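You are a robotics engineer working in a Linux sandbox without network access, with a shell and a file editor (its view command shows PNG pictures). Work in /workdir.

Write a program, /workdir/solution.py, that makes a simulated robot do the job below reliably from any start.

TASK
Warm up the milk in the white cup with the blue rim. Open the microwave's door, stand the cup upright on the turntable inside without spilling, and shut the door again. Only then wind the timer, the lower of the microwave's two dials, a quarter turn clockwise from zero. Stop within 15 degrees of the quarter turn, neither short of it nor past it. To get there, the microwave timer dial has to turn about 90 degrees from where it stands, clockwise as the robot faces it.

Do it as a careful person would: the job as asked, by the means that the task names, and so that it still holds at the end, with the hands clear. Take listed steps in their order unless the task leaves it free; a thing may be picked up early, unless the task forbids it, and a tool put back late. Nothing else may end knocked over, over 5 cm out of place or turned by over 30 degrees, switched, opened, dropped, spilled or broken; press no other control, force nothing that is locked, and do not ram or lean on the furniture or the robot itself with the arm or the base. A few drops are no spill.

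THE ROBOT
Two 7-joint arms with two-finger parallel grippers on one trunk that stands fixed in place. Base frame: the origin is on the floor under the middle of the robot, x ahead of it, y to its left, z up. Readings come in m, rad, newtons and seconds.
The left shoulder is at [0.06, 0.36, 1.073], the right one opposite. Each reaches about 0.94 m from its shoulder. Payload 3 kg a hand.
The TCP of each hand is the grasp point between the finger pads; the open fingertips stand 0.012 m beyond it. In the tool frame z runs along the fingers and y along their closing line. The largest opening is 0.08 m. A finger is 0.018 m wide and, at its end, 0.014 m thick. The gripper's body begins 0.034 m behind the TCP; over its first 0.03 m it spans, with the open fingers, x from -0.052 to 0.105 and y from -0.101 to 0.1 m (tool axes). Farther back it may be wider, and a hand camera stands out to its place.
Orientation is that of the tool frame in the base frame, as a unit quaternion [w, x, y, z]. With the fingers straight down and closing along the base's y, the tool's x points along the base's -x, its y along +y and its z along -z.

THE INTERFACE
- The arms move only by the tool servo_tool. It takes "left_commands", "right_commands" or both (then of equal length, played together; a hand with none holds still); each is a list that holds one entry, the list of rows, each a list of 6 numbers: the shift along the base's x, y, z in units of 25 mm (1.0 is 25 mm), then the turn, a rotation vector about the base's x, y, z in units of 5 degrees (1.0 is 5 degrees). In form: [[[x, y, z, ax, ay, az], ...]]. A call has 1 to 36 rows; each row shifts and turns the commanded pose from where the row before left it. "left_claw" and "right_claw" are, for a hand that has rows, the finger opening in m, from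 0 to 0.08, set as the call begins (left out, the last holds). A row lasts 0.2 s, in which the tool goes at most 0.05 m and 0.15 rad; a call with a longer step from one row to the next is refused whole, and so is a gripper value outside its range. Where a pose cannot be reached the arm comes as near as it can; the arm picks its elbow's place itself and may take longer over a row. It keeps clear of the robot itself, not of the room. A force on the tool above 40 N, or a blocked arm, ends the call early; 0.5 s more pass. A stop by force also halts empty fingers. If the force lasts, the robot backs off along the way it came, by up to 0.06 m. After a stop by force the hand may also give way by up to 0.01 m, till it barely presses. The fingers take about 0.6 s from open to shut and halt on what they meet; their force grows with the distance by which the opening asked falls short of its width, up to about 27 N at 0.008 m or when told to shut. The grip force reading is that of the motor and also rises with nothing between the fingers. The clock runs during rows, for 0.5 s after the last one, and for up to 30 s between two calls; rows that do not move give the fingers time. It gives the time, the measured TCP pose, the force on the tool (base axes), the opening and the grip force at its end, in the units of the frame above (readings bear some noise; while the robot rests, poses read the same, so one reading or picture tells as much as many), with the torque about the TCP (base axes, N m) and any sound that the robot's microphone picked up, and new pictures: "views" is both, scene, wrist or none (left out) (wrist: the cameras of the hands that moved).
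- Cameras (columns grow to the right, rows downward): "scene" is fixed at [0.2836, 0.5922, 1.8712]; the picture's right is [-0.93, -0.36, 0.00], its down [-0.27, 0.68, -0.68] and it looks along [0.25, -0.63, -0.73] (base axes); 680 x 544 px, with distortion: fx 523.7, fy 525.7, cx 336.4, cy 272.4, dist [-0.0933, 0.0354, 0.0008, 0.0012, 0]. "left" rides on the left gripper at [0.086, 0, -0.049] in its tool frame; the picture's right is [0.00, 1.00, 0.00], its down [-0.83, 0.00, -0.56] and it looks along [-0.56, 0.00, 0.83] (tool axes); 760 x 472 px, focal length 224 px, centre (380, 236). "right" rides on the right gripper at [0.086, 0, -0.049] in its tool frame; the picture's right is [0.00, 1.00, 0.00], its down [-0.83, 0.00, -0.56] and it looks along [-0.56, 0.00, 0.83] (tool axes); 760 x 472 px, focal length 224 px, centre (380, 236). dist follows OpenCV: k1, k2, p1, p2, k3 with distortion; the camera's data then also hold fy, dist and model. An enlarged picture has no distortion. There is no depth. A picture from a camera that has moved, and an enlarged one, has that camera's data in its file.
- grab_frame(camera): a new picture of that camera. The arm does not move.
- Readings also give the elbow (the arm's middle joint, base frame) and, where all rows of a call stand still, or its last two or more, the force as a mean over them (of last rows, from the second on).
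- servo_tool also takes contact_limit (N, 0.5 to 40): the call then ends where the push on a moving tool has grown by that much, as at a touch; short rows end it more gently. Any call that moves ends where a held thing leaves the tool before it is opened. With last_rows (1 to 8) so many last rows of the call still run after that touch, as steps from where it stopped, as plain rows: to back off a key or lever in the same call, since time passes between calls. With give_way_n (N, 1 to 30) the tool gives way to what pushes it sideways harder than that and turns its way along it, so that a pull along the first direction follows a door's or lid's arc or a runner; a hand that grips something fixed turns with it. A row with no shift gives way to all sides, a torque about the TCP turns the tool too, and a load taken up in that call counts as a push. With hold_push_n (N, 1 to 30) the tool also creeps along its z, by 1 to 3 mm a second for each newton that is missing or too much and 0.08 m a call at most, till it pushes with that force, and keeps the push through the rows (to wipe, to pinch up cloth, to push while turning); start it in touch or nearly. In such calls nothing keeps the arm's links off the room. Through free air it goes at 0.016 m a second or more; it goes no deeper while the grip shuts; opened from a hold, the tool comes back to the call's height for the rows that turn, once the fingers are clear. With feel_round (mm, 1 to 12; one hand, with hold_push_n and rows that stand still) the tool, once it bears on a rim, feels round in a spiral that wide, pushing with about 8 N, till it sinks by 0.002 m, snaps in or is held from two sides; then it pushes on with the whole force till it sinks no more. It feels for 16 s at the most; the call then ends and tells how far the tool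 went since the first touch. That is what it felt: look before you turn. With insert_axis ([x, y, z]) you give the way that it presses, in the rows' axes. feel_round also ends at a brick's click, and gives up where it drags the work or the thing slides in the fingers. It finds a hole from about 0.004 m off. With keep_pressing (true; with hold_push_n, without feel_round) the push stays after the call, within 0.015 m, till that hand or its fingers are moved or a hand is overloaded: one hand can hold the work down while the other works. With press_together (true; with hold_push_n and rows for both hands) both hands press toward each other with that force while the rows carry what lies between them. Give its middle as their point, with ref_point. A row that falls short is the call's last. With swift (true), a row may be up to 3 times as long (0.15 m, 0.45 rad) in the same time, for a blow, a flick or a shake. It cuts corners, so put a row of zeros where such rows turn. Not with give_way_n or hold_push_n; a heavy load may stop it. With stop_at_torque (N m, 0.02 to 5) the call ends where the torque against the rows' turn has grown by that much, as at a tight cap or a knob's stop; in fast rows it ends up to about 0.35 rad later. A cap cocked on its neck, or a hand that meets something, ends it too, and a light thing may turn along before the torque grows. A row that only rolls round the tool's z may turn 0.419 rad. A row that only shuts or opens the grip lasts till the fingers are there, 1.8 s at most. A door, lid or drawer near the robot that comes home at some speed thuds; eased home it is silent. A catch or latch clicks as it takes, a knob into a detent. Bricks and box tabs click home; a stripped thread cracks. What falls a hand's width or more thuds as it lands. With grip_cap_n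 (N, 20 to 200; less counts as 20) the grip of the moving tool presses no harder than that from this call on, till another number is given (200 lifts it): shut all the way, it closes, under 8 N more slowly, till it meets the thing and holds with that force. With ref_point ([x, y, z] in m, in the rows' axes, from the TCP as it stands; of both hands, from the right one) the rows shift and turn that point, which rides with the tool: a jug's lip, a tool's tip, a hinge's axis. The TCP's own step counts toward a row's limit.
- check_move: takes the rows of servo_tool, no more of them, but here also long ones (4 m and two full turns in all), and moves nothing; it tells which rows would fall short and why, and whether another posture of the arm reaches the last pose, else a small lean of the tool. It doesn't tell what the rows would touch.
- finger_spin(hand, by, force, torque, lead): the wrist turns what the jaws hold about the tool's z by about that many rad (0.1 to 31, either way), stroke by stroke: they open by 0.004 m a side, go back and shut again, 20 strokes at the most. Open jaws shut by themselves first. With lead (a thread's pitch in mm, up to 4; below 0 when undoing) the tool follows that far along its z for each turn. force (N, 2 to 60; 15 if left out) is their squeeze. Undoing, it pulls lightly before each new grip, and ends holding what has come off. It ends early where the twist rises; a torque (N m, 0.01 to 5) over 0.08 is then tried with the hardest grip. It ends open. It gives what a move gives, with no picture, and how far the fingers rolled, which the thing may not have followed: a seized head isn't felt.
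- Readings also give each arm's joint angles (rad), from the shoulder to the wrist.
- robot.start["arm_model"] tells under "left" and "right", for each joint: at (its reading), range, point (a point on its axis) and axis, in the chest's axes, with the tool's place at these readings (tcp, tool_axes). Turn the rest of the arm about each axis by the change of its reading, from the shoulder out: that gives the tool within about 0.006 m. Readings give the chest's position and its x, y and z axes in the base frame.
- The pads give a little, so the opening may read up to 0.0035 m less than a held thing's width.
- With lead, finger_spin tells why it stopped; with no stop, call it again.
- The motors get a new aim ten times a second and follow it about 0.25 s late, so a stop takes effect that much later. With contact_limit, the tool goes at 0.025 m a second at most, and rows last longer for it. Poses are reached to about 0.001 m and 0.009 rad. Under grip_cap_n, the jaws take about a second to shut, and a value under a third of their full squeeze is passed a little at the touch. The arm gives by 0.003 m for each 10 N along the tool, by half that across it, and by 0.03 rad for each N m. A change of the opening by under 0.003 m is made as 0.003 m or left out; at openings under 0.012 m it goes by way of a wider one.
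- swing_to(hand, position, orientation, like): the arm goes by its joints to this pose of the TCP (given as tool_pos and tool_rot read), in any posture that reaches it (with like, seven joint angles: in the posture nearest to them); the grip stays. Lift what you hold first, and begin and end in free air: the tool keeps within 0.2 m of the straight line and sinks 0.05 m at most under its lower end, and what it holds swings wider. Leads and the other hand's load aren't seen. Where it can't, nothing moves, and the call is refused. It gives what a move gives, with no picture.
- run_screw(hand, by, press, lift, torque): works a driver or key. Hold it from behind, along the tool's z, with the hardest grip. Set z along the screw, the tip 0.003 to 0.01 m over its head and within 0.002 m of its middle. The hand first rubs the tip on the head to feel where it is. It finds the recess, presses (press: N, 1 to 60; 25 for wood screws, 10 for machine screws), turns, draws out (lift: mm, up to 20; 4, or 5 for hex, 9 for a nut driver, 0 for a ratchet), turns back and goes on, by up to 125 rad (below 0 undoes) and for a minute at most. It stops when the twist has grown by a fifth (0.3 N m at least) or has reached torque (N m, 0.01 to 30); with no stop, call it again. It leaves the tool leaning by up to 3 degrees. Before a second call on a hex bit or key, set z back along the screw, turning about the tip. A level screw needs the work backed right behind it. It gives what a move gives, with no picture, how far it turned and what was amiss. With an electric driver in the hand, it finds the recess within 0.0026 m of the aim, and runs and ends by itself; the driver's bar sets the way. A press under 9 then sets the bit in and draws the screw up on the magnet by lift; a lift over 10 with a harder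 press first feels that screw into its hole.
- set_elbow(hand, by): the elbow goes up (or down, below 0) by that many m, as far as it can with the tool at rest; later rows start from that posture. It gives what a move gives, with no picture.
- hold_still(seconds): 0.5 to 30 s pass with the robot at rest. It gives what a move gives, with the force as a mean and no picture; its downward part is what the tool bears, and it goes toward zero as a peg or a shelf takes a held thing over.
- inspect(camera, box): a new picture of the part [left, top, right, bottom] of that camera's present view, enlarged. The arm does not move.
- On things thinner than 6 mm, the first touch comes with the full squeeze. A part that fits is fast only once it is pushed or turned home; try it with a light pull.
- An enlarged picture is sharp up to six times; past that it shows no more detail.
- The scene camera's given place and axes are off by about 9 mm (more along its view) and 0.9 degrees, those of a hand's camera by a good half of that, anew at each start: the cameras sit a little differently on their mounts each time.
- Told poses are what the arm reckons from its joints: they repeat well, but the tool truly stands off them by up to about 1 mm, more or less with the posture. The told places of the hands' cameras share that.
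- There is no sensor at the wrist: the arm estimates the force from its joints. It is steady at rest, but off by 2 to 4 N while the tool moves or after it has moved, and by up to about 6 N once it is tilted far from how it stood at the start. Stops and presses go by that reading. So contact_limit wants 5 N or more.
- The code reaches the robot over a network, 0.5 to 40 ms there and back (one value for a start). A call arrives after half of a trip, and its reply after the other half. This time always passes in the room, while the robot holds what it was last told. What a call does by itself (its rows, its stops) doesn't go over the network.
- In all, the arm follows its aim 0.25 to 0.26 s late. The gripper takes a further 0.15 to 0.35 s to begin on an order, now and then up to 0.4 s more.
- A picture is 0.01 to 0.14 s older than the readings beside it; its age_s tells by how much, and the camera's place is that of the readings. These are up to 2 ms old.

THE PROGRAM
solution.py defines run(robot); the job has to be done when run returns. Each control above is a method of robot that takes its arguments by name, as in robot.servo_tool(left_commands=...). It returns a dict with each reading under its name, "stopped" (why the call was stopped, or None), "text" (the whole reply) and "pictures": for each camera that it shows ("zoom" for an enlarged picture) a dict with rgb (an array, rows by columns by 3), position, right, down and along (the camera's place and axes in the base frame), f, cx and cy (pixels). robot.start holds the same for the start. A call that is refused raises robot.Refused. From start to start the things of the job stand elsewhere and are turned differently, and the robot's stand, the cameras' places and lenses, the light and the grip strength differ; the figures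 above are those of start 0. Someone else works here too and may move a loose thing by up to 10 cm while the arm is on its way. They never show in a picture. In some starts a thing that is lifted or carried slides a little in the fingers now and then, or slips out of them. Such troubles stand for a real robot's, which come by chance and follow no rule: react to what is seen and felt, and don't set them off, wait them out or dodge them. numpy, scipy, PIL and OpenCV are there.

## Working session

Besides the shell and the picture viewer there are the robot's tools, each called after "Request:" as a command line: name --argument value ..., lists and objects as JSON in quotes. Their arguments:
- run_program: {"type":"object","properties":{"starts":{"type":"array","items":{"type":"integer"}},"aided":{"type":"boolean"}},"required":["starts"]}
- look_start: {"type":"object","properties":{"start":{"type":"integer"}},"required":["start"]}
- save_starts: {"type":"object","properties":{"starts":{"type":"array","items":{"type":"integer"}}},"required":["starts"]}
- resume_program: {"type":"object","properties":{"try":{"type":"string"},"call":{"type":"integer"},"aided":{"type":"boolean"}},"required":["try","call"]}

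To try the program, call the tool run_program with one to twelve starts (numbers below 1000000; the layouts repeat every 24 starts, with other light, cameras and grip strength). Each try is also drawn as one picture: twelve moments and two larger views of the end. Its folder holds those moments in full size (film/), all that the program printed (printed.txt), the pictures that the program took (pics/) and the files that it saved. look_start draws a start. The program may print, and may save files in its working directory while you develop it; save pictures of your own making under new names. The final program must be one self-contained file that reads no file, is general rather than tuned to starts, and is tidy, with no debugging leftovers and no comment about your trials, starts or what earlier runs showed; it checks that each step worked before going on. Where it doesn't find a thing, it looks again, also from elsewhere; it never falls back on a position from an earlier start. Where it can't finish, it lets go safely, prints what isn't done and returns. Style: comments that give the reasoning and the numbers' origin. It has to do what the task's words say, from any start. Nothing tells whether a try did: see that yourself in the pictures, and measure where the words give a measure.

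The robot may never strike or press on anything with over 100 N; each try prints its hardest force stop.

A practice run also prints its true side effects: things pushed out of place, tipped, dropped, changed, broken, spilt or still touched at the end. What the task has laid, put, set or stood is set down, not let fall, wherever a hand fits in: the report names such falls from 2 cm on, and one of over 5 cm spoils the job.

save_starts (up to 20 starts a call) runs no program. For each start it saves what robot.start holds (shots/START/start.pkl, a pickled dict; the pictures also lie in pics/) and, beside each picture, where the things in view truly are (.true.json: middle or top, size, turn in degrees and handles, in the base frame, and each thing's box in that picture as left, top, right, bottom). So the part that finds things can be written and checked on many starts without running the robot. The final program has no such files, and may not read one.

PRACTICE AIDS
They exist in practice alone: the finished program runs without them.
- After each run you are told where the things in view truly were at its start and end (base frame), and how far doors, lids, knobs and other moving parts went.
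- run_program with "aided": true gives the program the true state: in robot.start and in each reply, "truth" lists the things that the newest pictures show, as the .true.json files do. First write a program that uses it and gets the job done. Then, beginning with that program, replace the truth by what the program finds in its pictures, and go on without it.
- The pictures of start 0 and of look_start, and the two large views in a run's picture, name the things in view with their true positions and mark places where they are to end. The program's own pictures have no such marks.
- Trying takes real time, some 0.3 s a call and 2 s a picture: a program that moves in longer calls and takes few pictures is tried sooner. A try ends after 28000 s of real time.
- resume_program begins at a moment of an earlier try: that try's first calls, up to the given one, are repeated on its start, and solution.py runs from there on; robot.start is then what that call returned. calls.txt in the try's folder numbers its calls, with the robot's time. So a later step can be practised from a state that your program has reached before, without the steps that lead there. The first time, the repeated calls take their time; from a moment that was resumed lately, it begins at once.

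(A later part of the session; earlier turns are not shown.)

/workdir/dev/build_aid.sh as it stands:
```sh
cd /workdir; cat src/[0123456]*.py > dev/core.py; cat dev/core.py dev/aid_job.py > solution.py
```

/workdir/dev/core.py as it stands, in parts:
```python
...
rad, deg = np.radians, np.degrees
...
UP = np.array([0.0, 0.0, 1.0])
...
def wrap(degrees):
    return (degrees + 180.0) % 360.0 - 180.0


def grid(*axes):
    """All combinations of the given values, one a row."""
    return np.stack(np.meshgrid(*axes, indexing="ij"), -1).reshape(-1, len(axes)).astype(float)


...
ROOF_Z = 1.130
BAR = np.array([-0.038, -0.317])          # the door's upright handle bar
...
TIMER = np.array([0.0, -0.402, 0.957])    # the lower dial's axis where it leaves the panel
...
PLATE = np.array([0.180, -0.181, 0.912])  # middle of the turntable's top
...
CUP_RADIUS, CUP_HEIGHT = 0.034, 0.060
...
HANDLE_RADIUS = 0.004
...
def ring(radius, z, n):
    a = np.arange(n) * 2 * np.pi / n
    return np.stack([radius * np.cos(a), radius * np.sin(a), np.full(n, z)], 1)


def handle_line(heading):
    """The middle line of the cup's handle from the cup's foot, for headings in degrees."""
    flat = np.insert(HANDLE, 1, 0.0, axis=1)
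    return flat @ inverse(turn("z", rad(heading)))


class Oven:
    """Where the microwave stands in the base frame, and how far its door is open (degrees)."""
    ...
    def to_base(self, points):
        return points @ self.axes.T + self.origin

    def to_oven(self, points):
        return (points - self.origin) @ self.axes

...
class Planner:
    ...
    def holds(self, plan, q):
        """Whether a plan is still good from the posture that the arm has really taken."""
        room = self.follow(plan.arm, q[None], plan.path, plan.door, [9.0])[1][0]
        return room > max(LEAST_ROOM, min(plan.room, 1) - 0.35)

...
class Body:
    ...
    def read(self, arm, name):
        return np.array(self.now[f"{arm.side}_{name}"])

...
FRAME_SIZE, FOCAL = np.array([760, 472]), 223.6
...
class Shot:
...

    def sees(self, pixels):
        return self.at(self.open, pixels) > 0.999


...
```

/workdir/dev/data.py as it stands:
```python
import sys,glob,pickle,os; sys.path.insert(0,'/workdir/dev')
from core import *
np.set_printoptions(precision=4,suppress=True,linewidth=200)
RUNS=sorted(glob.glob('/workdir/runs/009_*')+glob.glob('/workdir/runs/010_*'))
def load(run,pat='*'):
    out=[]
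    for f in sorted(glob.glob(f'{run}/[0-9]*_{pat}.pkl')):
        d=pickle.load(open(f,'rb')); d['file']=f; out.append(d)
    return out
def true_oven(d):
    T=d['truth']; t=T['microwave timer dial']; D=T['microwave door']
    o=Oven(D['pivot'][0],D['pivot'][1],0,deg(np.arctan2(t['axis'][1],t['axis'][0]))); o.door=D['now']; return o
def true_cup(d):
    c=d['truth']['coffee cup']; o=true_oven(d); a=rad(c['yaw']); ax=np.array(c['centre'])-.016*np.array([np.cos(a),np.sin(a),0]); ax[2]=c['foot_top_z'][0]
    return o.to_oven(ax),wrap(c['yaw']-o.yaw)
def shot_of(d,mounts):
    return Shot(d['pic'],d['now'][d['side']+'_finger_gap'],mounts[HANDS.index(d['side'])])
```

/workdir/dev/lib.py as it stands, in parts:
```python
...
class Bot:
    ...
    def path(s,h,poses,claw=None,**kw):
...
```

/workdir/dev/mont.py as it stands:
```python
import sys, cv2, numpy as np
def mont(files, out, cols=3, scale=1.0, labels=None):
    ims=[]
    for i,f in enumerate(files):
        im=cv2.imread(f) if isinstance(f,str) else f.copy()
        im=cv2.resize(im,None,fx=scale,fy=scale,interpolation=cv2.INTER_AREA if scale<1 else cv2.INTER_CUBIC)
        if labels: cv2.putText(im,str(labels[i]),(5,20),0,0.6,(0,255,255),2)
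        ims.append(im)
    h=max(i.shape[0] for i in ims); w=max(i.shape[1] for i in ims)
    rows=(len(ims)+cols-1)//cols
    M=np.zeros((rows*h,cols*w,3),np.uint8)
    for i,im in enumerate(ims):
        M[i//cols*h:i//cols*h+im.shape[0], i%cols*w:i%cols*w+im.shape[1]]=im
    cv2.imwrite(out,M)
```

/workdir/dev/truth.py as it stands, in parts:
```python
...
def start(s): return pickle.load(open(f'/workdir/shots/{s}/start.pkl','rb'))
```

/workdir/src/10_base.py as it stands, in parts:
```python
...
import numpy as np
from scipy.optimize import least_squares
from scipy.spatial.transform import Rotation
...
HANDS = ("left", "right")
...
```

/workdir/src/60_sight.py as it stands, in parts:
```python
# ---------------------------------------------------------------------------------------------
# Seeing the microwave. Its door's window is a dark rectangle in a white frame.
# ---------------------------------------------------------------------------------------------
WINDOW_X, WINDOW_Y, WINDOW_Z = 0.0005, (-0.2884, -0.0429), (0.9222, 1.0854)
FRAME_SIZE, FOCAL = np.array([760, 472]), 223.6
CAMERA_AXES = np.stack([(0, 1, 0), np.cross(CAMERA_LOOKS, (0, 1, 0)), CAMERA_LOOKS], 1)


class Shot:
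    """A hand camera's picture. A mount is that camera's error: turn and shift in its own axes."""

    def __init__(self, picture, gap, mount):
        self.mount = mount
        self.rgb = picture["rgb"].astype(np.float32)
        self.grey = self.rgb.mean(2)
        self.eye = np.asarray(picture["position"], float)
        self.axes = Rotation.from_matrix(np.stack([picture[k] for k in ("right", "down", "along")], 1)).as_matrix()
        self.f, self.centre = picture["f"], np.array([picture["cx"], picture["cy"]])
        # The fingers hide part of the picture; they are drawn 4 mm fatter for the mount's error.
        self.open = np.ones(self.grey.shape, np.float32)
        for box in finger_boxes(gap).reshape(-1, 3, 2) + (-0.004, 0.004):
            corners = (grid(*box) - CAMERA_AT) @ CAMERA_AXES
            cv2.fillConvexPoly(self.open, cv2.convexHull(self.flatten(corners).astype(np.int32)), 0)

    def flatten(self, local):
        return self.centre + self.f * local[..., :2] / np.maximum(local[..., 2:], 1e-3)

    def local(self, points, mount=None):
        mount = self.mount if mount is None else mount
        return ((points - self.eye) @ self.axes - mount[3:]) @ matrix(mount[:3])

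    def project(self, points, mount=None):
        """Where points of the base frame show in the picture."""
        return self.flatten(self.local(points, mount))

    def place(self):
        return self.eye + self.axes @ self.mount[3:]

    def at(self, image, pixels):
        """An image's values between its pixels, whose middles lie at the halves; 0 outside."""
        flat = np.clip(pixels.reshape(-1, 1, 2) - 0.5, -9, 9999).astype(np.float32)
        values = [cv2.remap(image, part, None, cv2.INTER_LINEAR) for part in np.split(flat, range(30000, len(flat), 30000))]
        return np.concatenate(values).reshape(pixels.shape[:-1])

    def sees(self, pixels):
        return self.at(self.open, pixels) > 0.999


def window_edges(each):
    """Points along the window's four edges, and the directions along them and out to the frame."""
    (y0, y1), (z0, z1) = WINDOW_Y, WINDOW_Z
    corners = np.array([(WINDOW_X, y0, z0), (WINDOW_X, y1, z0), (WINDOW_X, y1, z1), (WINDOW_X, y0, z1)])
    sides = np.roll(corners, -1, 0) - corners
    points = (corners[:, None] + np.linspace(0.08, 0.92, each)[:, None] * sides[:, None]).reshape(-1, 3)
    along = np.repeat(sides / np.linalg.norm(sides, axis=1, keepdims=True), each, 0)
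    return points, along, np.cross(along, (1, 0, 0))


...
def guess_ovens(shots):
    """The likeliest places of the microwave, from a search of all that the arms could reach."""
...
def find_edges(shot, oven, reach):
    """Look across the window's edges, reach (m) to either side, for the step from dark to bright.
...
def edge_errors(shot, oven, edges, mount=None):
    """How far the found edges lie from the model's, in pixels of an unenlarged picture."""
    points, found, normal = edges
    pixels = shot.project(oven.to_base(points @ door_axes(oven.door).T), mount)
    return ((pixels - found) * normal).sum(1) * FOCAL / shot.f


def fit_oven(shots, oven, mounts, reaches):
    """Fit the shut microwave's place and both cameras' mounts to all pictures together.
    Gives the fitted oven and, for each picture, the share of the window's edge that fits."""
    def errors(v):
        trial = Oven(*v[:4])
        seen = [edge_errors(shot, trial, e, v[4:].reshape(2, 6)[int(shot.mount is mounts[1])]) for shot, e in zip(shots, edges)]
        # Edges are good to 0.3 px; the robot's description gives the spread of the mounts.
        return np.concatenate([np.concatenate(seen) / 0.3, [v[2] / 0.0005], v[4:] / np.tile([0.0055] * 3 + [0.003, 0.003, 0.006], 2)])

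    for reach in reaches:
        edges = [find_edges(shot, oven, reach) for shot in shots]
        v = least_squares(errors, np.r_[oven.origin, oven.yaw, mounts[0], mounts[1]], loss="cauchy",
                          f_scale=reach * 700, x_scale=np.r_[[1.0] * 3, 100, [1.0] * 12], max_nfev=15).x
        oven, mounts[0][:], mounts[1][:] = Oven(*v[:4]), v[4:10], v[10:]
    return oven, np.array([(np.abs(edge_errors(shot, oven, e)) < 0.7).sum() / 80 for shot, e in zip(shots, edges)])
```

View /workdir/dev/m1.png

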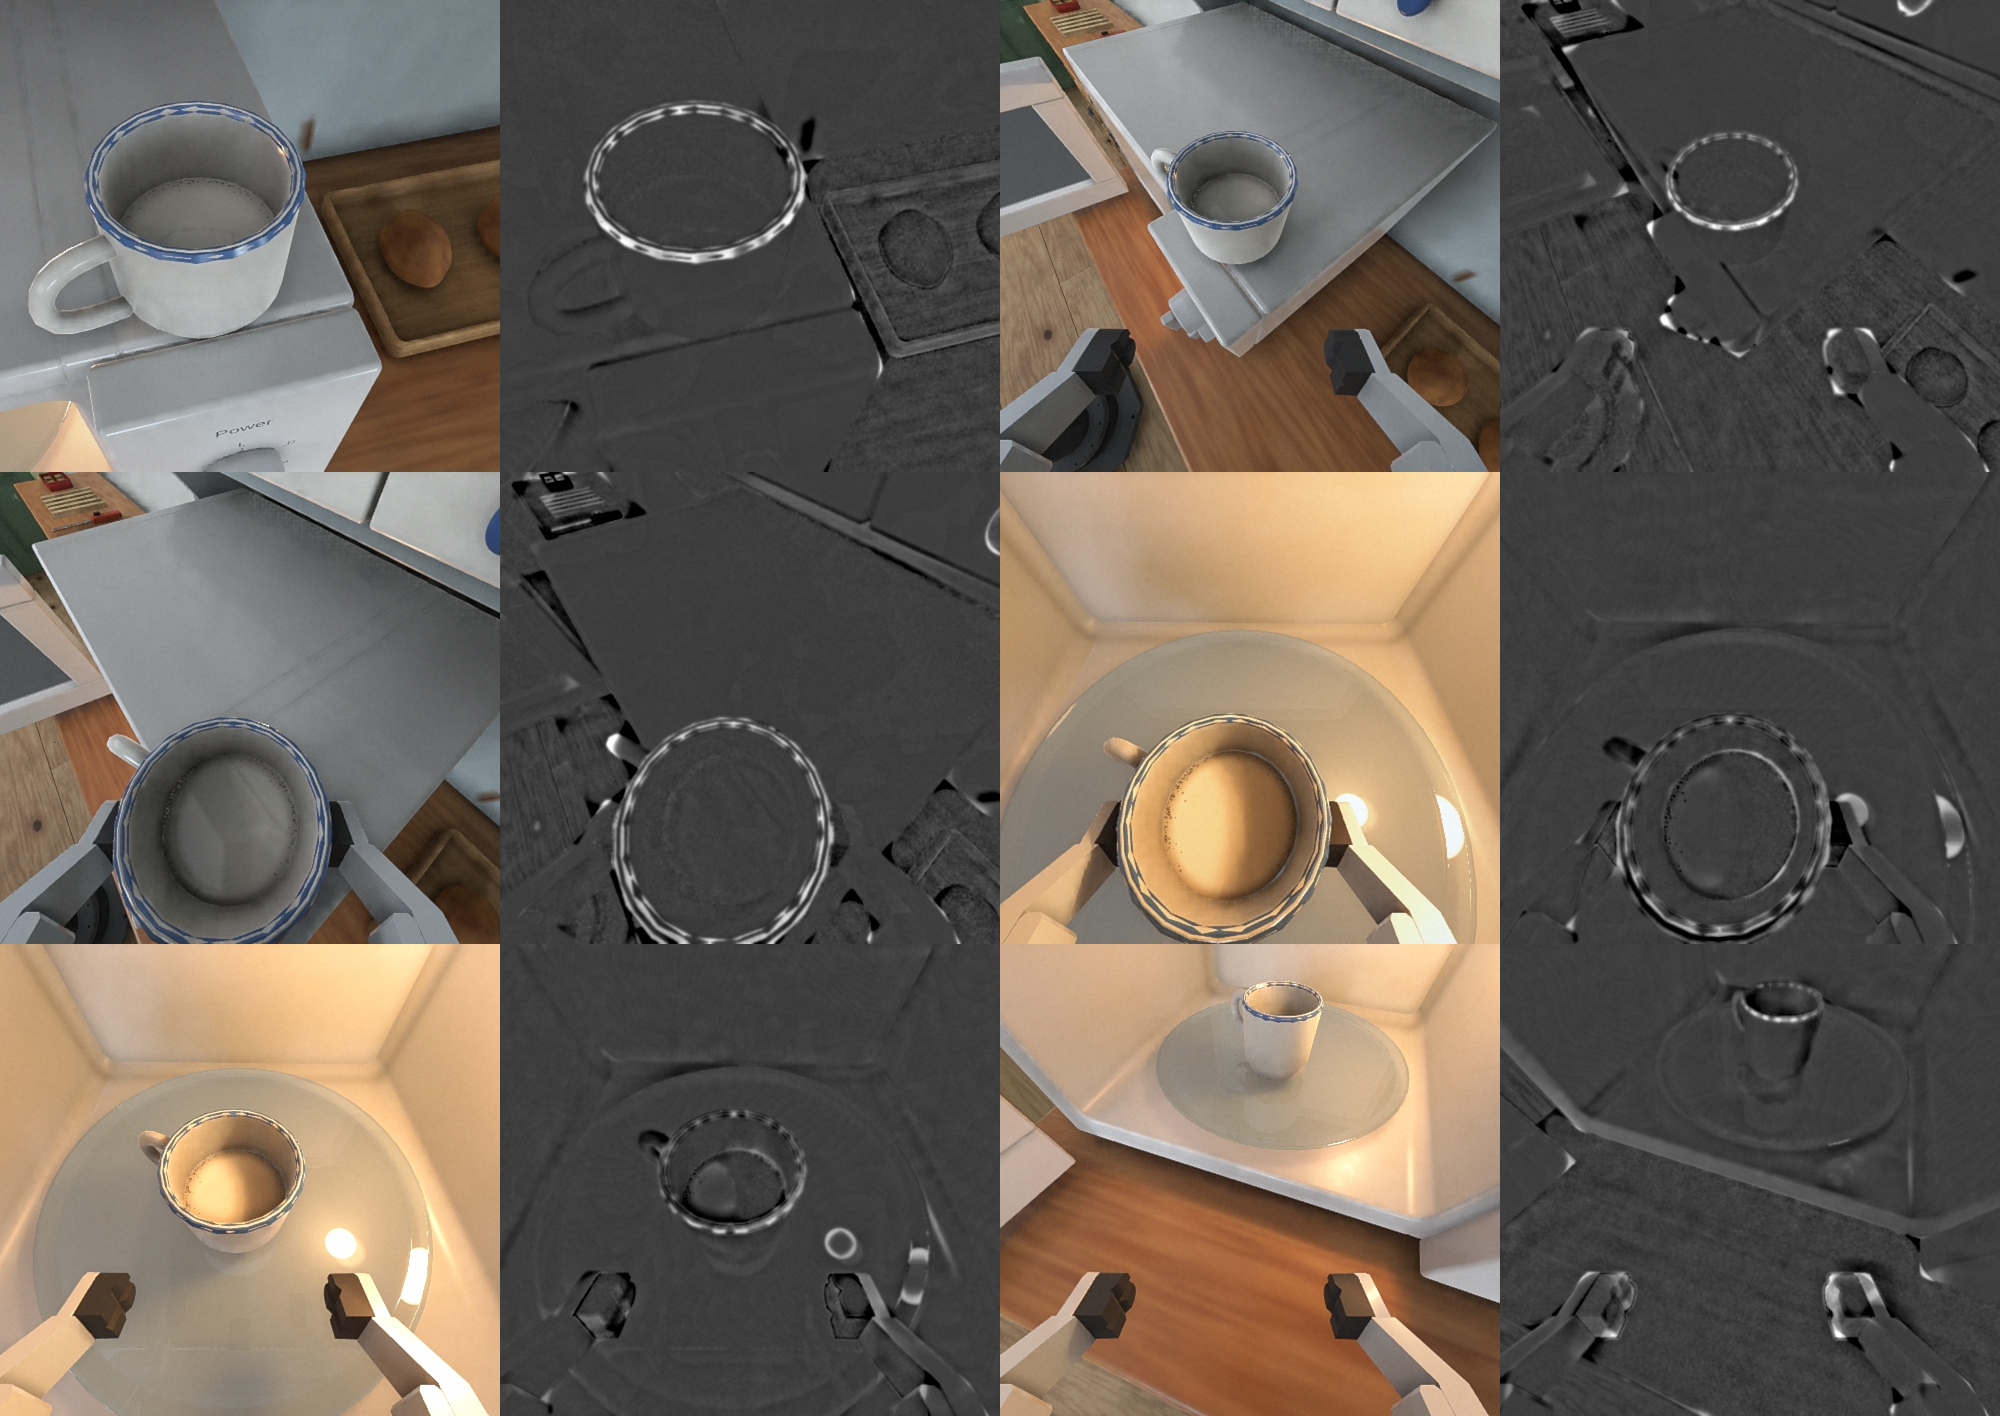

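```bash
cd /workdir; python3 - <<'E'
s=open('src/60_sight.py').read()
old=s[s.index("def fit_oven"):]
new='''def fit_oven(shots, oven, mounts, reaches):
    """Fit the shut microwave's place and both cameras' mounts to all pictures together.
    Gives the fitted oven and, for each picture, the share of the window's edge that fits."""
    def errors(v):
        seen = np.concatenate([edge_errors(shot, Oven(*v[:4]), e, v[4:10] if shot.mount is mounts[0] else v[10:])
                               for shot, e in zip(shots, edges)])
        # Edges count as good to 0.6 px. The robot's description gives the spread of the mounts.
        return np.r_[tame(seen, 200 * reach) / 0.6, v[2] / 0.0005, v[4:] / np.tile(MOUNT_SPREAD, 2)]

    for reach in reaches:
        edges = [find_edges(shot, oven, reach) for shot in shots]
        v = least_squares(errors, np.r_[oven.origin, oven.yaw, mounts[0], mounts[1]],
                          x_scale=np.r_[[1.0] * 3, 100, [1.0] * 12], max_nfev=15).x
        oven, mounts[0][:], mounts[1][:] = Oven(*v[:4]), v[4:10], v[10:]
    return oven, np.array([(np.abs(edge_errors(shot, oven, e)) < 0.7).sum() / 80 for shot, e in zip(shots, edges)])
'''
s=s.replace(old,new)
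s=s.replace('''FRAME_SIZE, FOCAL = np.array([760, 472]), 223.6
''','''FRAME_SIZE, FOCAL = np.array([760, 472]), 223.6
MOUNT_SPREAD = np.array([0.0055, 0.0055, 0.0055, 0.003, 0.003, 0.006])   # rad and m
''')
s=s.replace('''def window_edges(each):''','''def tame(errors, scale):
    """Errors for least squares, with those far beyond the scale counting little."""
    return np.sign(errors) * scale * np.sqrt(np.log1p((errors / scale) ** 2))


def window_edges(each):''')
s=s.replace('''        self.grey = self.rgb.mean(2)
''','''        self.grey = self.rgb.mean(2)
        # High where it is blue or dark: under the microwave's yellow lamp the rim is mostly dark.
        self.blue = np.log(self.rgb[..., 2] + 10) - 1.4 * np.log(self.rgb[..., 0] + 10)
''')
open('src/60_sight.py','w').write(s)
open('src/62_cup.py','w').write('''

# ---------------------------------------------------------------------------------------------
# Seeing the cup: its rim is a blue ring, 5 mm thick.
# ---------------------------------------------------------------------------------------------
RIM_RADIUS, RIM_Z = 0.0316, 0.0572   # the ring's middle line
RIM_BLUE = 0.12                      # a third of what the rim shows in daylight


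def rim_lines(shot, feet, axes, n):
    """Pixels (..., n, 2) along the rim of cups with these feet, and there the step in the
    picture that leads 1 m outward across it."""
    local = shot.local(feet[..., None, :] + ring(RIM_RADIUS, RIM_Z, n) @ axes.T)
    rays = local / np.linalg.norm(local, axis=-1, keepdims=True)
    across = np.cross(np.roll(local, -1, -2) - np.roll(local, 1, -2), rays)
    across /= np.linalg.norm(across, axis=-1, keepdims=True) + 1e-12
    pixels = shot.flatten(local)
    return pixels, (shot.flatten(local + 1e-3 * across) - pixels) * 1e3


def rim_score(shot, feet, axes):
    """The share of each cup's rim that is bluer than what lies to either side of it."""
    pixels, step = rim_lines(shot, feet, axes, 30)
    blur = np.clip(0.001 * np.median(np.linalg.norm(step, axis=-1)), 0.5, 4)
    blue = cv2.GaussianBlur(shot.blue, (0, 0), blur)
    on, inner, outer = (shot.at(blue, pixels + k * step) for k in (0, -0.005, 0.005))
    return (shot.sees(pixels) * np.clip((on - np.maximum(inner, outer)) / RIM_BLUE, 0, 1)).mean(-1)


def find_rim(shot, foot, axes, reach):
    """Look across the rim, reach (m) to either side, for the blue band. Gives its pixels, the
    steps across it, and where it was found, in 40 stretches that each span its paint's pattern."""
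    pixels, step = rim_lines(shot, foot, axes, 160)
    offsets = np.arange(-reach - 0.006, reach + 0.0061, 0.00025)
    lines = pixels[:, None] + offsets[:, None] * step[:, None]
    profile, seen = (uniform_filter1d(a, 9, axis=0, mode="wrap")[::4] for a in (
        shot.at(shot.blue, lines), shot.sees(lines).astype(float)))
    band, side = uniform_filter1d(profile, 19, axis=1), uniform_filter1d(profile, 7, axis=1)
    ridge = (band - np.maximum(np.roll(side, 16, 1), np.roll(side, -16, 1)))[:, 24:-24]
    ridge = gaussian_filter1d(ridge, 1.5, axis=1, mode="nearest")
    k = ridge.argmax(1)
    good = (ridge.max(1) > 0.4 * RIM_BLUE) & (seen[np.arange(40), k + 24] > 0.99) & (k > 0) & (k < ridge.shape[1] - 1)
    return pixels[::4] + offsets[k + 24, None] * step[::4], step[::4], good


def fit_rim(shot, place, spread, reaches):
    """Fit the figures v of place(v), which gives the cup's foot and axes; they are expected
    within their spread of zero. Gives v and the share of the rim that fits to a millimetre."""
    def errors(v):
        miss = rim_lines(shot, *place(v), 40)[0] - found
        return ((miss * step).sum(1) / (step * step).sum(1))[good]

    v = np.zeros(len(spread))
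    for reach in reaches:
        found, step, good = find_rim(shot, *place(v), reach)
        v = least_squares(lambda v: np.r_[tame(errors(v), 0.25 * reach) / 0.0005, v / spread], v,
                          x_scale=spread, max_nfev=12).x
    return v, (np.abs(errors(v)) < 0.001).sum() / 40


def standing_cup(shot, oven, feet):
    """The likeliest of these places (oven frame) for an upright cup, refined, and its share."""
    foot = feet[rim_score(shot, oven.to_base(feet), oven.axes).argmax()]
    v, share = fit_rim(shot, lambda v: (oven.to_base(foot + np.r_[v, 0]), oven.axes), np.full(2, 0.01), (0.005, 0.002))
    return foot + np.r_[v, 0], share


HEADINGS = np.arange(-180.0, 180.0, 2.0)


def handle_scores(shot, oven, foot):
    """For each heading, the evidence for the handle's outline: edges that run along it count
    for it, and bare picture against it, by the length in view (m). What the cup hides is left out."""
    eye = oven.to_oven(shot.place()) - foot
    bends = handle_line(HEADINGS)
    t = np.linspace(0.25, 0.75, 2)[:, None, None, None]
    middle = np.concatenate(bends[:, :-1] + t * np.diff(bends, axis=1), 1)
    along = np.tile(np.diff(bends, axis=1), (1, 2, 1)) / 2
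    rays = (eye - middle) / np.linalg.norm(eye - middle, axis=-1, keepdims=True)
    across = np.cross(along, rays)
    length = np.linalg.norm(across, axis=-1)
    across /= length[..., None] + 1e-12

    scale = shot.f / np.linalg.norm(eye)
    image = cv2.GaussianBlur(np.log(shot.rgb + 10), (0, 0), max(0.0004 * scale, 0.7))
    slopes = [np.gradient(image[..., c])[::-1] for c in (0, 2)]
    total = np.zeros(len(HEADINGS))
    for side in (-1, 1):
        edge = middle + side * HANDLE_RADIUS * across
        sight = edge[..., None, :] + np.linspace(0, 0.08, 17)[:, None] * rays[..., None, :]
        hidden = ((np.linalg.norm(sight[..., :2], axis=-1) < CUP_RADIUS + 0.001) & (sight[..., 2] < CUP_HEIGHT + 0.001)).any(-1)
        pixels, beside, ahead = (shot.project(oven.to_base(foot + p)) for p in (edge, edge + 0.001 * across, edge + along))
        tangent = (ahead - pixels) / (np.linalg.norm(ahead - pixels, axis=-1, keepdims=True) + 1e-9)
        fit = 0
        for k in (-0.7, 0, 0.7):
            for gx, gy in slopes:
                gx, gy = (shot.at(g, pixels + k * (beside - pixels)) * 0.001 * scale for g in (gx, gy))
                cross, run = gx * tangent[..., 1] - gy * tangent[..., 0], gx * tangent[..., 0] + gy * tangent[..., 1]
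                fit = np.maximum(fit, cross ** 2 / (cross ** 2 + 6 * run ** 2 + 0.03 ** 2))
        total += (length * ~hidden * shot.sees(pixels) * (fit - 0.3)).sum(1)
    return total
''')
s=open('src/00_head.py').read(); print(s)
s=open('src/10_base.py').read()
s=s.replace("from scipy.optimize","from scipy.ndimage import gaussian_filter1d, uniform_filter1d\nfrom scipy.optimize")
open('src/10_base.py','w').write(s)
E
sh dev/build_aid.sh
cat > dev/cal.py <<'E'
from data import *
out={}
for r in RUNS:
    D=load(r,'oven')+load(r,'wide')+load(r,'bar')[:1]; D=[d for d in D if d['truth']['microwave door']['now']<1]
    m=[np.zeros(6),np.zeros(6)]; S=pickle.load(open(r+'/start.pkl','rb'))
    G=guess_ovens([Shot(S['pictures'][h],.08,x) for h,x in zip(HANDS,m)])
    shots=[shot_of(d,m) for d in D]; o=true_oven(D[0])
    f,sh=fit_oven(shots,G[0],m,(.02,.008,.003,.002))
    key=np.array([[*BAR,1.07],TIMER,PLATE]); e=(o.to_oven(f.to_base(key))-key)*1000
    print(r[-11:],len(D),e.ravel().round(1),round(f.yaw-o.yaw,2),sh.round(2))
    out[r]=(np.r_[f.origin,f.yaw],m)
pickle.dump(out,open('/workdir/dev/cal.pkl','wb'))
E
python3 dev/cal.py
```

```text
"""Warm up the milk: open the microwave, stand the cup on its turntable, shut it, wind the timer.

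The program fits a wire model of the microwave to pictures from both hand cameras, which also
tells how those cameras sit on their mounts. Every motion is then tried on a model of the arms
and the furniture before it is made, and every step is checked by eye or by feel.
"""

/009_start1 7 [-0.9  0.3  0.5 -1.1  0.2  0.5 -0.5 -0.3  0.5] -0.15 [1.   0.92 1.   0.79 1.   0.84 0.99]
009_start11 7 [ 1.2 -1.9  0.6  1.3 -1.9  0.6  1.1 -1.7  0.6] 0.05 [1.   0.74 1.   0.79 1.   0.57 1.  ]
009_start16 7 [0.5 0.4 0.1 0.4 0.4 0.1 0.7 0.1 0.1] -0.09 [0.88 0.78 1.   0.9  1.   0.78 0.88]
/009_start2 7 [ 2.1 -0.1 -0.8  2.2 -0.  -0.8  1.9  0.2 -0.8] 0.07 [1.   0.81 1.   0.71 0.84 0.99 1.  ]
/009_start3 7 [ 1.4  0.7 -1.   0.9  0.5 -1.   2.2 -0.6 -1. ] -0.35 [0.66 1.   0.5  0.88 1.   0.79 1.  ]
/009_start9 2 [ 0.  -1.7 -0.  -0.1 -1.8 -0.   0.2 -1.9 -0. ] -0.06 [0.95 1.  ]
010_start28 9 [1.1 1.9 0.1 1.1 1.9 0.1 1.2 1.9 0.1] -0.01 [1.   0.94 1.   0.71 0.91 0.69 1.   0.96 1.  ]
010_start29 9 [ 0.3 -0.4 -0.2  0.5 -0.3 -0.2 -0.1  0.1 -0.2] 0.14 [1.   0.81 1.   0.75 1.   0.7  1.   1.   0.75]
010_start30 9 [1.6 0.4 0.7 1.7 0.4 0.7 1.5 0.5 0.7] 0.04 [0.61 0.84 1.   0.84 1.   0.75 1.   1.   0.65]
010_start31 9 [ 1.1 -0.3  0.5  1.5 -0.1  0.5  0.4  0.7  0.5] 0.28 [1.   0.31 1.   0.85 1.   0.95 1.   1.   1.  ]
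010_start33 9 [-0.1 -0.4 -0.4  0.  -0.3 -0.4 -0.4  0.1 -0.4] 0.13 [0.94 1.   1.   0.98 1.   0.95 1.   1.   1.  ]
010_start34 9 [ 1.1  1.7 -0.3  1.4  1.8 -0.3  0.7  2.4 -0.3] 0.19 [1.   0.96 1.   0.89 1.   0.92 1.   1.   1.  ]
010_start39 8 [ 0.1 -1.1  0.7  0.5 -0.9  0.7 -0.5 -0.2  0.7] 0.25 [1.   0.96 1.   0.92 1.   0.75 1.   1.  ]
010_start40 9 [ 0.7 -0.6 -0.4  0.6 -0.6 -0.4  0.8 -0.8 -0.4] -0.05 [1.   0.79 1.   0.45 1.   0.25 1.   1.   0.82]
010_start41 9 [ 0.8 -0.6  0.3  0.9 -0.6  0.3  0.8 -0.5  0.3] 0.02 [1.   0.82 1.   0.88 1.   0.94 1.   1.   1.  ]
010_start43 9 [-0.3  0.6  0.3 -0.2  0.7  0.3 -0.5  0.9  0.3] 0.07 [1.   1.   1.   0.75 1.   0.85 1.   1.   1.  ]
010_start44 9 [1.  0.1 0.4 1.5 0.3 0.4 0.2 1.4 0.4] 0.34 [1.   1.   1.   0.88 1.   0.81 1.   1.   0.95]
010_start47 9 [-0.4 -0.8 -0.  -0.2 -0.7 -0.  -0.6 -0.4 -0. ] 0.1 [0.92 0.5  1.   0.95 1.   0.96 1.   1.   1.  ]
```

```bash
cd /workdir; sed -i 's/(np.abs(edge_errors(shot, oven, e)) < 0.7)/(np.abs(edge_errors(shot, oven, e)) < 1.5)/' src/60_sight.py; sh dev/build_aid.sh; cat > dev/v5.py <<'E'
from data import *
import time
CAL=pickle.load(open('/workdir/dev/cal.pkl','rb'))
ROOF=np.c_[grid(np.arange(0,.34,.003),np.arange(-.47,.02,.003))]; ROOF=np.c_[ROOF,np.full(len(ROOF),ROOF_Z)]
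for pat in sys.argv[1:]:
  print(pat)
  for r in RUNS:
    v,m=CAL[r]; o=Oven(*v)
    for d in load(r,pat):
        if 'coffee cup' not in d['truth']: continue
        s=shot_of(d,m); foot,hd=true_cup(d); t=time.time()
        f,share=standing_cup(s,o,ROOF); sc=handle_scores(s,o,f); h=HEADINGS[sc.argmax()]; far=np.abs(wrap(HEADINGS-h))>25
        e=o.to_oven(s.place())-foot-.06*UP
        print(d['file'][19:-4],'err',((f-foot)[:2]*1000).round(1),'share',share,'score %.2f'%rim_score(s,o.to_base(f)[None],o.axes)[0],'| head err %5.0f best %5.1f next %5.1f'%(wrap(h-hd),sc.max()*1000,sc[far].max()*1000),'rel %4.0f elev %3.0f dist %.2f'%(wrap(hd-deg(np.arctan2(-e[1],-e[0]))),deg(np.arcsin(e[2]/np.linalg.norm(e))),np.linalg.norm(e)),'%.1fs'%(time.time()-t))
E
python3 dev/v5.py cup
```

```text
cup
tart1/04_cup err [5.8 1.6] share 0.425 score 0.57 | head err     1 best  35.1 next   8.8 rel -151 elev  12 dist 0.33 0.2s
tart1/07_cup err [14.8  3. ] share 0.425 score 0.49 | head err    -3 best  33.1 next   9.6 rel -162 elev   5 dist 0.36 0.1s
tart11/04_cup err [7.9 1.9] share 0.4 score 0.56 | head err     5 best  62.1 next  11.7 rel   77 elev  14 dist 0.27 0.1s
tart11/07_cup err [15.6  5.5] share 0.35 score 0.55 | head err     3 best  55.5 next  15.4 rel   66 elev   7 dist 0.31 0.1s
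tart16/04_cup err [7.5 5.8] share 0.35 score 0.64 | head err     0 best  38.5 next   9.9 rel   61 elev  12 dist 0.36 0.1s
tart16/07_cup err [12.9  5.9] share 0.425 score 0.61 | head err     6 best  49.3 next   4.7 rel   52 elev   5 dist 0.40 0.1s
tart2/04_cup err [17.9  3.7] share 0.375 score 0.55 | head err     3 best  65.5 next  21.7 rel   83 elev   6 dist 0.33 0.1s
tart2/07_cup err [-5.4  4.9] share 0.325 score 0.56 | head err    13 best  53.2 next  50.6 rel  104 elev   5 dist 0.38 0.1s
tart3/04_cup err [26.7  0.3] share 0.4 score 0.60 | head err     6 best  17.8 next   7.1 rel -102 elev   5 dist 0.35 0.1s
tart3/07_cup err [6.4 5. ] share 0.475 score 0.63 | head err     8 best  20.1 next   7.8 rel -114 elev  13 dist 0.33 0.1s
tart28/11_cup err [2.4 1.4] share 0.525 score 0.74 | head err     3 best  63.6 next   7.1 rel  125 elev  43 dist 0.18 0.1s
tart28/12_cup err [2.5 1.7] share 0.525 score 0.73 | head err     3 best  66.2 next  10.8 rel  125 elev  43 dist 0.18 0.1s
tart29/11_cup err [ 2.8 -0.1] share 0.55 score 0.75 | head err    -4 best  49.1 next  -0.8 rel  -61 elev  40 dist 0.24 0.1s
tart30/11_cup err [ 1.7 -1.2] share 0.325 score 0.63 | head err    -1 best   5.3 next  -0.7 rel   28 elev  42 dist 0.18 0.1s
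tart31/11_cup err [1.8 0.6] share 0.525 score 0.81 | head err   -99 best  10.4 next   5.3 rel  -13 elev  43 dist 0.19 0.2s
tart33/11_cup err [3.6 1. ] share 0.55 score 0.70 | head err  -123 best  14.9 next   9.4 rel   34 elev  41 dist 0.18 0.1s
tart34/11_cup err [0.3 0.4] share 0.45 score 0.63 | head err     3 best  43.5 next   0.9 rel  161 elev  41 dist 0.18 0.1s
tart34/19_cup err [ 1.9 -1.3] share 0.475 score 0.68 | head err     2 best  35.9 next  -0.9 rel  122 elev  42 dist 0.19 0.1s
tart40/11_cup err [ 2.7 -0.3] share 0.475 score 0.70 | head err     4 best  39.7 next  -0.1 rel   63 elev  40 dist 0.18 0.1s
tart40/19_cup err [ 2.4 -0.3] share 0.525 score 0.76 | head err     2 best   5.5 next  -0.1 rel   28 elev  40 dist 0.18 0.1s
tart41/11_cup err [2.2 3.1] share 0.525 score 0.67 | head err     2 best  64.5 next  10.9 rel   97 elev  34 dist 0.19 0.1s
tart41/19_cup err [1.  1.8] share 0.45 score 0.72 | head err     1 best  14.2 next  -1.0 rel   43 elev  43 dist 0.19 0.1s
tart43/11_cup err [3.7 0.7] share 0.475 score 0.59 | head err  -103 best  21.4 next   4.6 rel   -5 elev  42 dist 0.18 0.1s
tart44/11_cup err [-0.1 -1.5] share 0.5 score 0.66 | head err    -2 best  57.7 next   0.1 rel -117 elev  41 dist 0.19 0.1s
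tart44/19_cup err [ 0.8 -2.6] share 0.55 score 0.76 | head err    -2 best  62.3 next  -0.6 rel  -86 elev  41 dist 0.19 0.1s
tart47/11_cup err [ 0.4 -0.4] share 0.5 score 0.72 | head err    -3 best  64.8 next   1.5 rel  -87 elev  42 dist 0.17 0.1s
tart47/19_cup err [ 2.1 -1.4] share 0.425 score 0.89 | head err    -1 best   4.3 next  -1.3 rel  -17 elev  43 dist 0.17 0.1s
```

```bash
cd /workdir; cat > dev/v6.py <<'E'
from data import *
from mont import mont
CAL=pickle.load(open('/workdir/dev/cal.pkl','rb'))
ims=[];names=[]
for name in sys.argv[1:]:
    f=glob.glob(f'/workdir/runs/0*_start{name}*.pkl')[0]; r=os.path.dirname(f); v,m=CAL[r]; o=Oven(*v)
    d=pickle.load(open(f,'rb')); s=shot_of(d,m); foot,hd=true_cup(d)
    px,_=rim_lines(s,o.to_base(foot),o.axes,40); fd,st,good=find_rim(s,o.to_base(foot),o.axes,.004)
    c=s.project(o.to_base(foot+.045*UP)); R=np.ptp(px[:,0])*1.05; k=320/R
    A=np.array([[k,0,320-k*(c[0]-.5)],[0,k,320-k*(c[1]-.5)]]); im=cv2.warpAffine(d['pic']['rgb'][...,::-1].copy(),A,(640,640),flags=cv2.INTER_CUBIC)
    def dot(p,col,r=2):
        for q in p: cv2.circle(im,tuple(np.round((q-c)*k+320).astype(int)),r,col,-1)
    dot(px,(0,0,255)); dot(fd[good],(0,255,0)); dot(s.project(o.to_base(foot+handle_line(np.float64(hd)))),(0,255,255))
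    ims.append(im); names.append(name)
mont(ims,'/workdir/dev/m1.png',3,1,names)
E
python3 dev/v6.py 28/11 31/11 33/11 43/11 11/04 28/16
```

```text
(no output)
```

View /workdir/dev/m1.png

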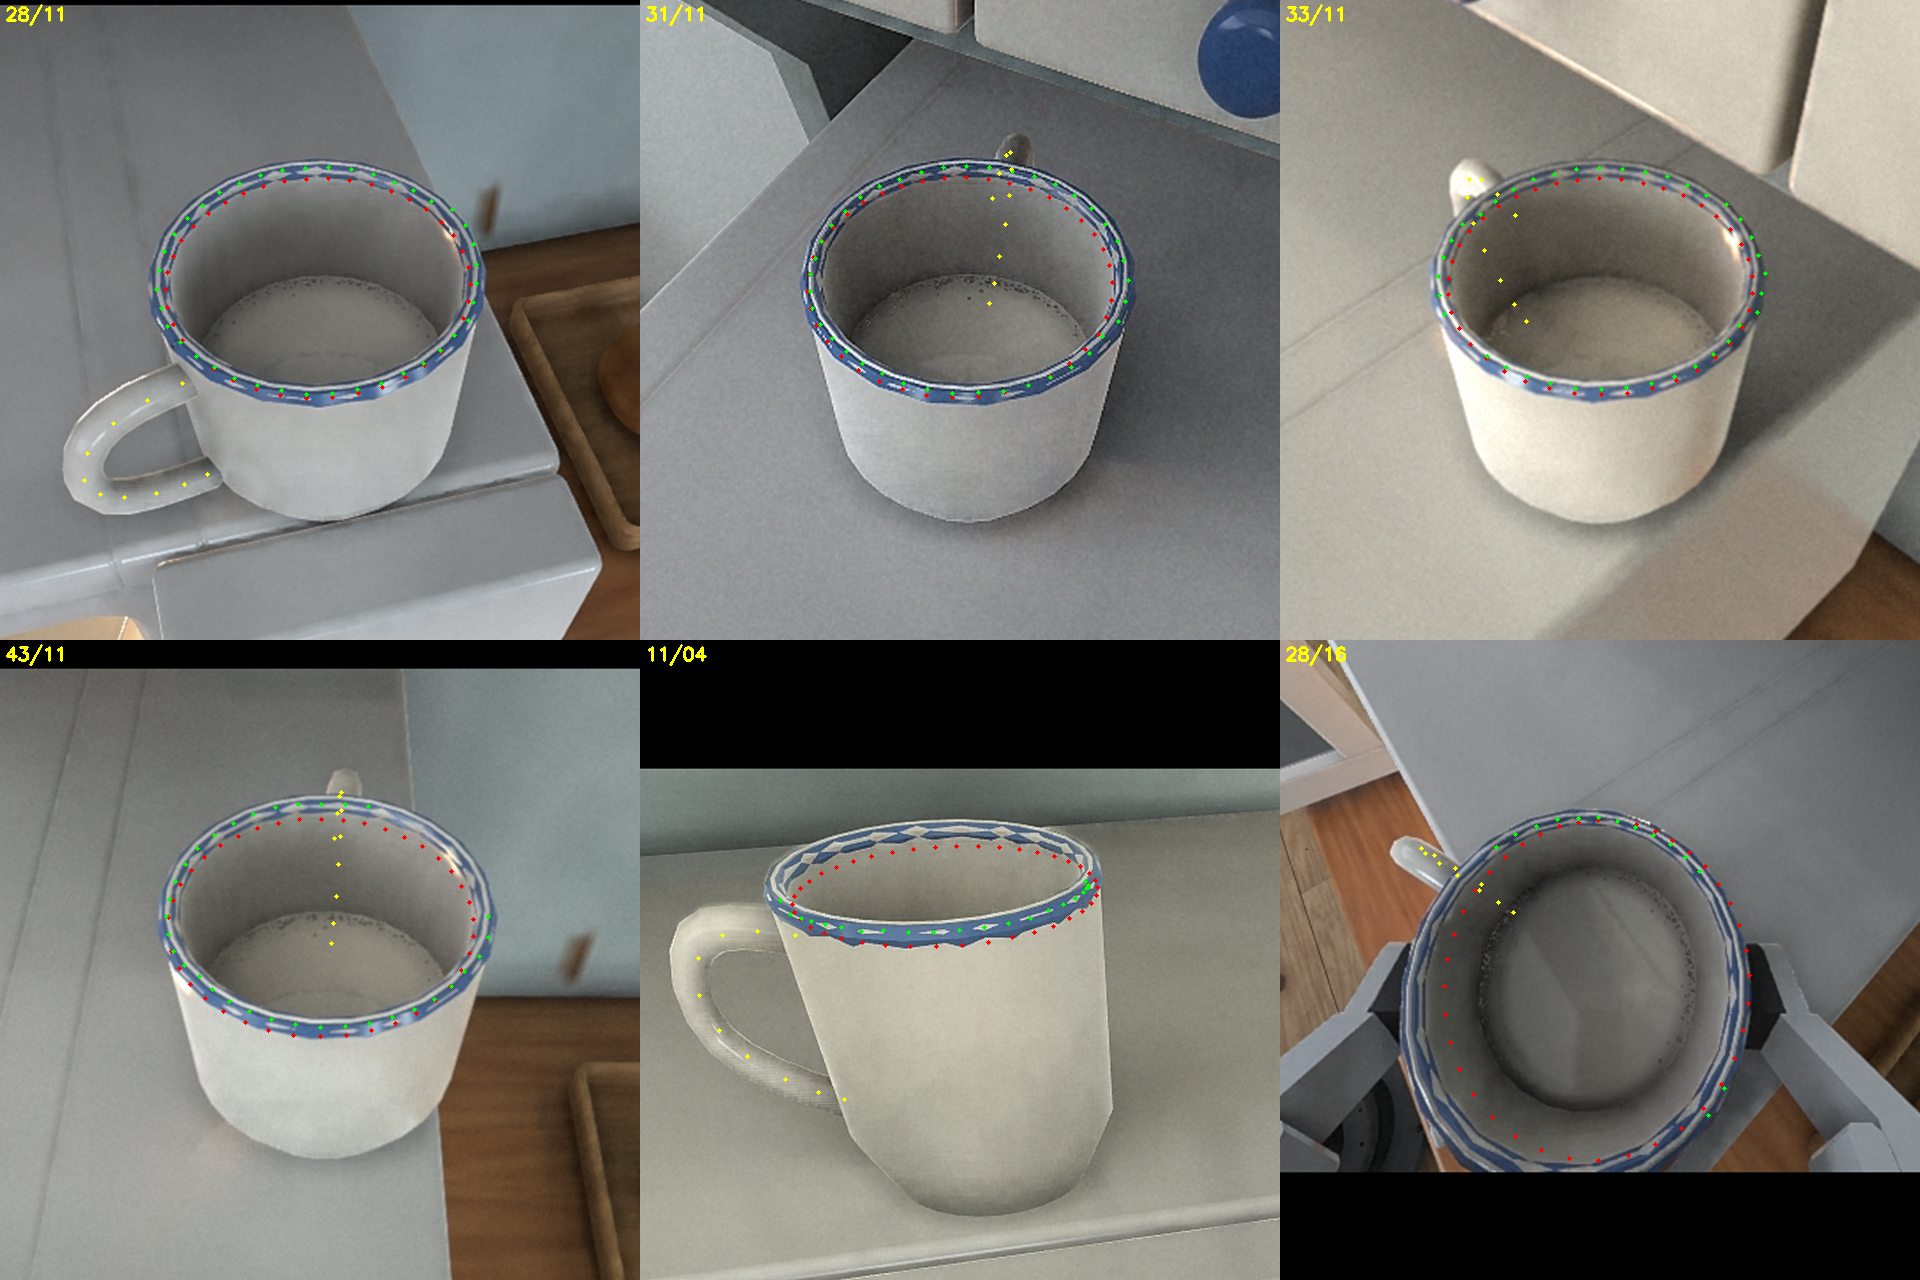

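```bash
cd /workdir; python3 - <<'E'
s=open('src/60_sight.py').read()
s=s.replace('''    def sees(self, pixels):
        return self.at(self.open, pixels) > 0.999
''','''    def holds(self, pixels):
        return ((pixels > 1) & (pixels < FRAME_SIZE - 1)).all(-1)

    def sees(self, pixels):
        return self.at(self.open, pixels) > 0.999
''')
open('src/60_sight.py','w').write(s)
s=open('src/62_cup.py').read()
s=s.replace("return (shot.sees(pixels) * np.clip((on","return (shot.holds(pixels) * np.clip((on").replace("shot.sees(lines).astype(float)","shot.holds(lines).astype(float)").replace("0.0316, 0.0572","0.0327, 0.0595")
open('src/62_cup.py','w').write(s)
E
sh dev/build_aid.sh; cat > dev/c2.py <<'E'
from data import *
import core
CAL=pickle.load(open('/workdir/dev/cal.pkl','rb'))
for pat in ('cup','pre','near','at'):
  V=[]
  for r in RUNS:
    v,m=CAL[r]; o=Oven(*v)
    for d in load(r,pat):
        if 'coffee cup' not in d['truth']: continue
        s=shot_of(d,m); foot,hd=true_cup(d); foot=true_oven(d).to_base(foot)
        e=s.place()-foot-.06*UP; el=deg(np.arcsin(e[2]/np.linalg.norm(e)))
        if el<8: continue
        core.RIM_RADIUS=.0327
        x,sh=fit_rim(s,lambda v:(foot+v,o.axes),np.array([.003,.003,.003]),(.005,.002))
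        found,step,good=find_rim(s,foot+x,o.axes,.002)
        def err(w):
            core.RIM_RADIUS=.0327+w[3]; miss=rim_lines(s,foot+w[:3],o.axes,40)[0]-found
            return np.r_[tame(((miss*step).sum(1)/(step*step).sum(1))[good],.0005)/.0003,w[:2]/.001,w[2]/.003]
        w=least_squares(err,np.r_[x,0],x_scale=.001).x
        V.append(np.r_[w*1000,el,sh,np.median(np.abs(err(w)))*.3])
  V=np.array(V); print(pat,len(V),'mean',V.mean(0).round(2),'std',V.std(0).round(2))
  if pat=='cup': print(V[V[:,4]<20].mean(0).round(2),V[V[:,4]>20].mean(0).round(2))
E
python3 dev/c2.py
```

```text
cup 21 mean [ 0.19 -0.02  0.35  0.   35.95  0.88  0.12] std [ 0.41  1.34  0.83  0.57 11.31  0.15  0.07]
[ 0.05 -0.19  0.47  0.87 12.96  0.59  0.14] [ 0.22  0.02  0.32 -0.2  41.37  0.95  0.11]
pre 33 mean [-0.17  0.05  0.36 -0.05 39.77  0.81  0.17] std [ 1.15  1.43  1.8   0.74 17.25  0.18  0.07]
near 21 mean [-0.53 -0.1   0.49 -0.23 53.39  0.92  0.18] std [1.1  1.23 1.64 0.59 9.7  0.1  0.09]
at 21 mean [-0.59 -0.1   1.12 -0.38 73.38  0.74  0.17] std [1.3  1.29 1.81 0.76 4.96 0.09 0.08]
```

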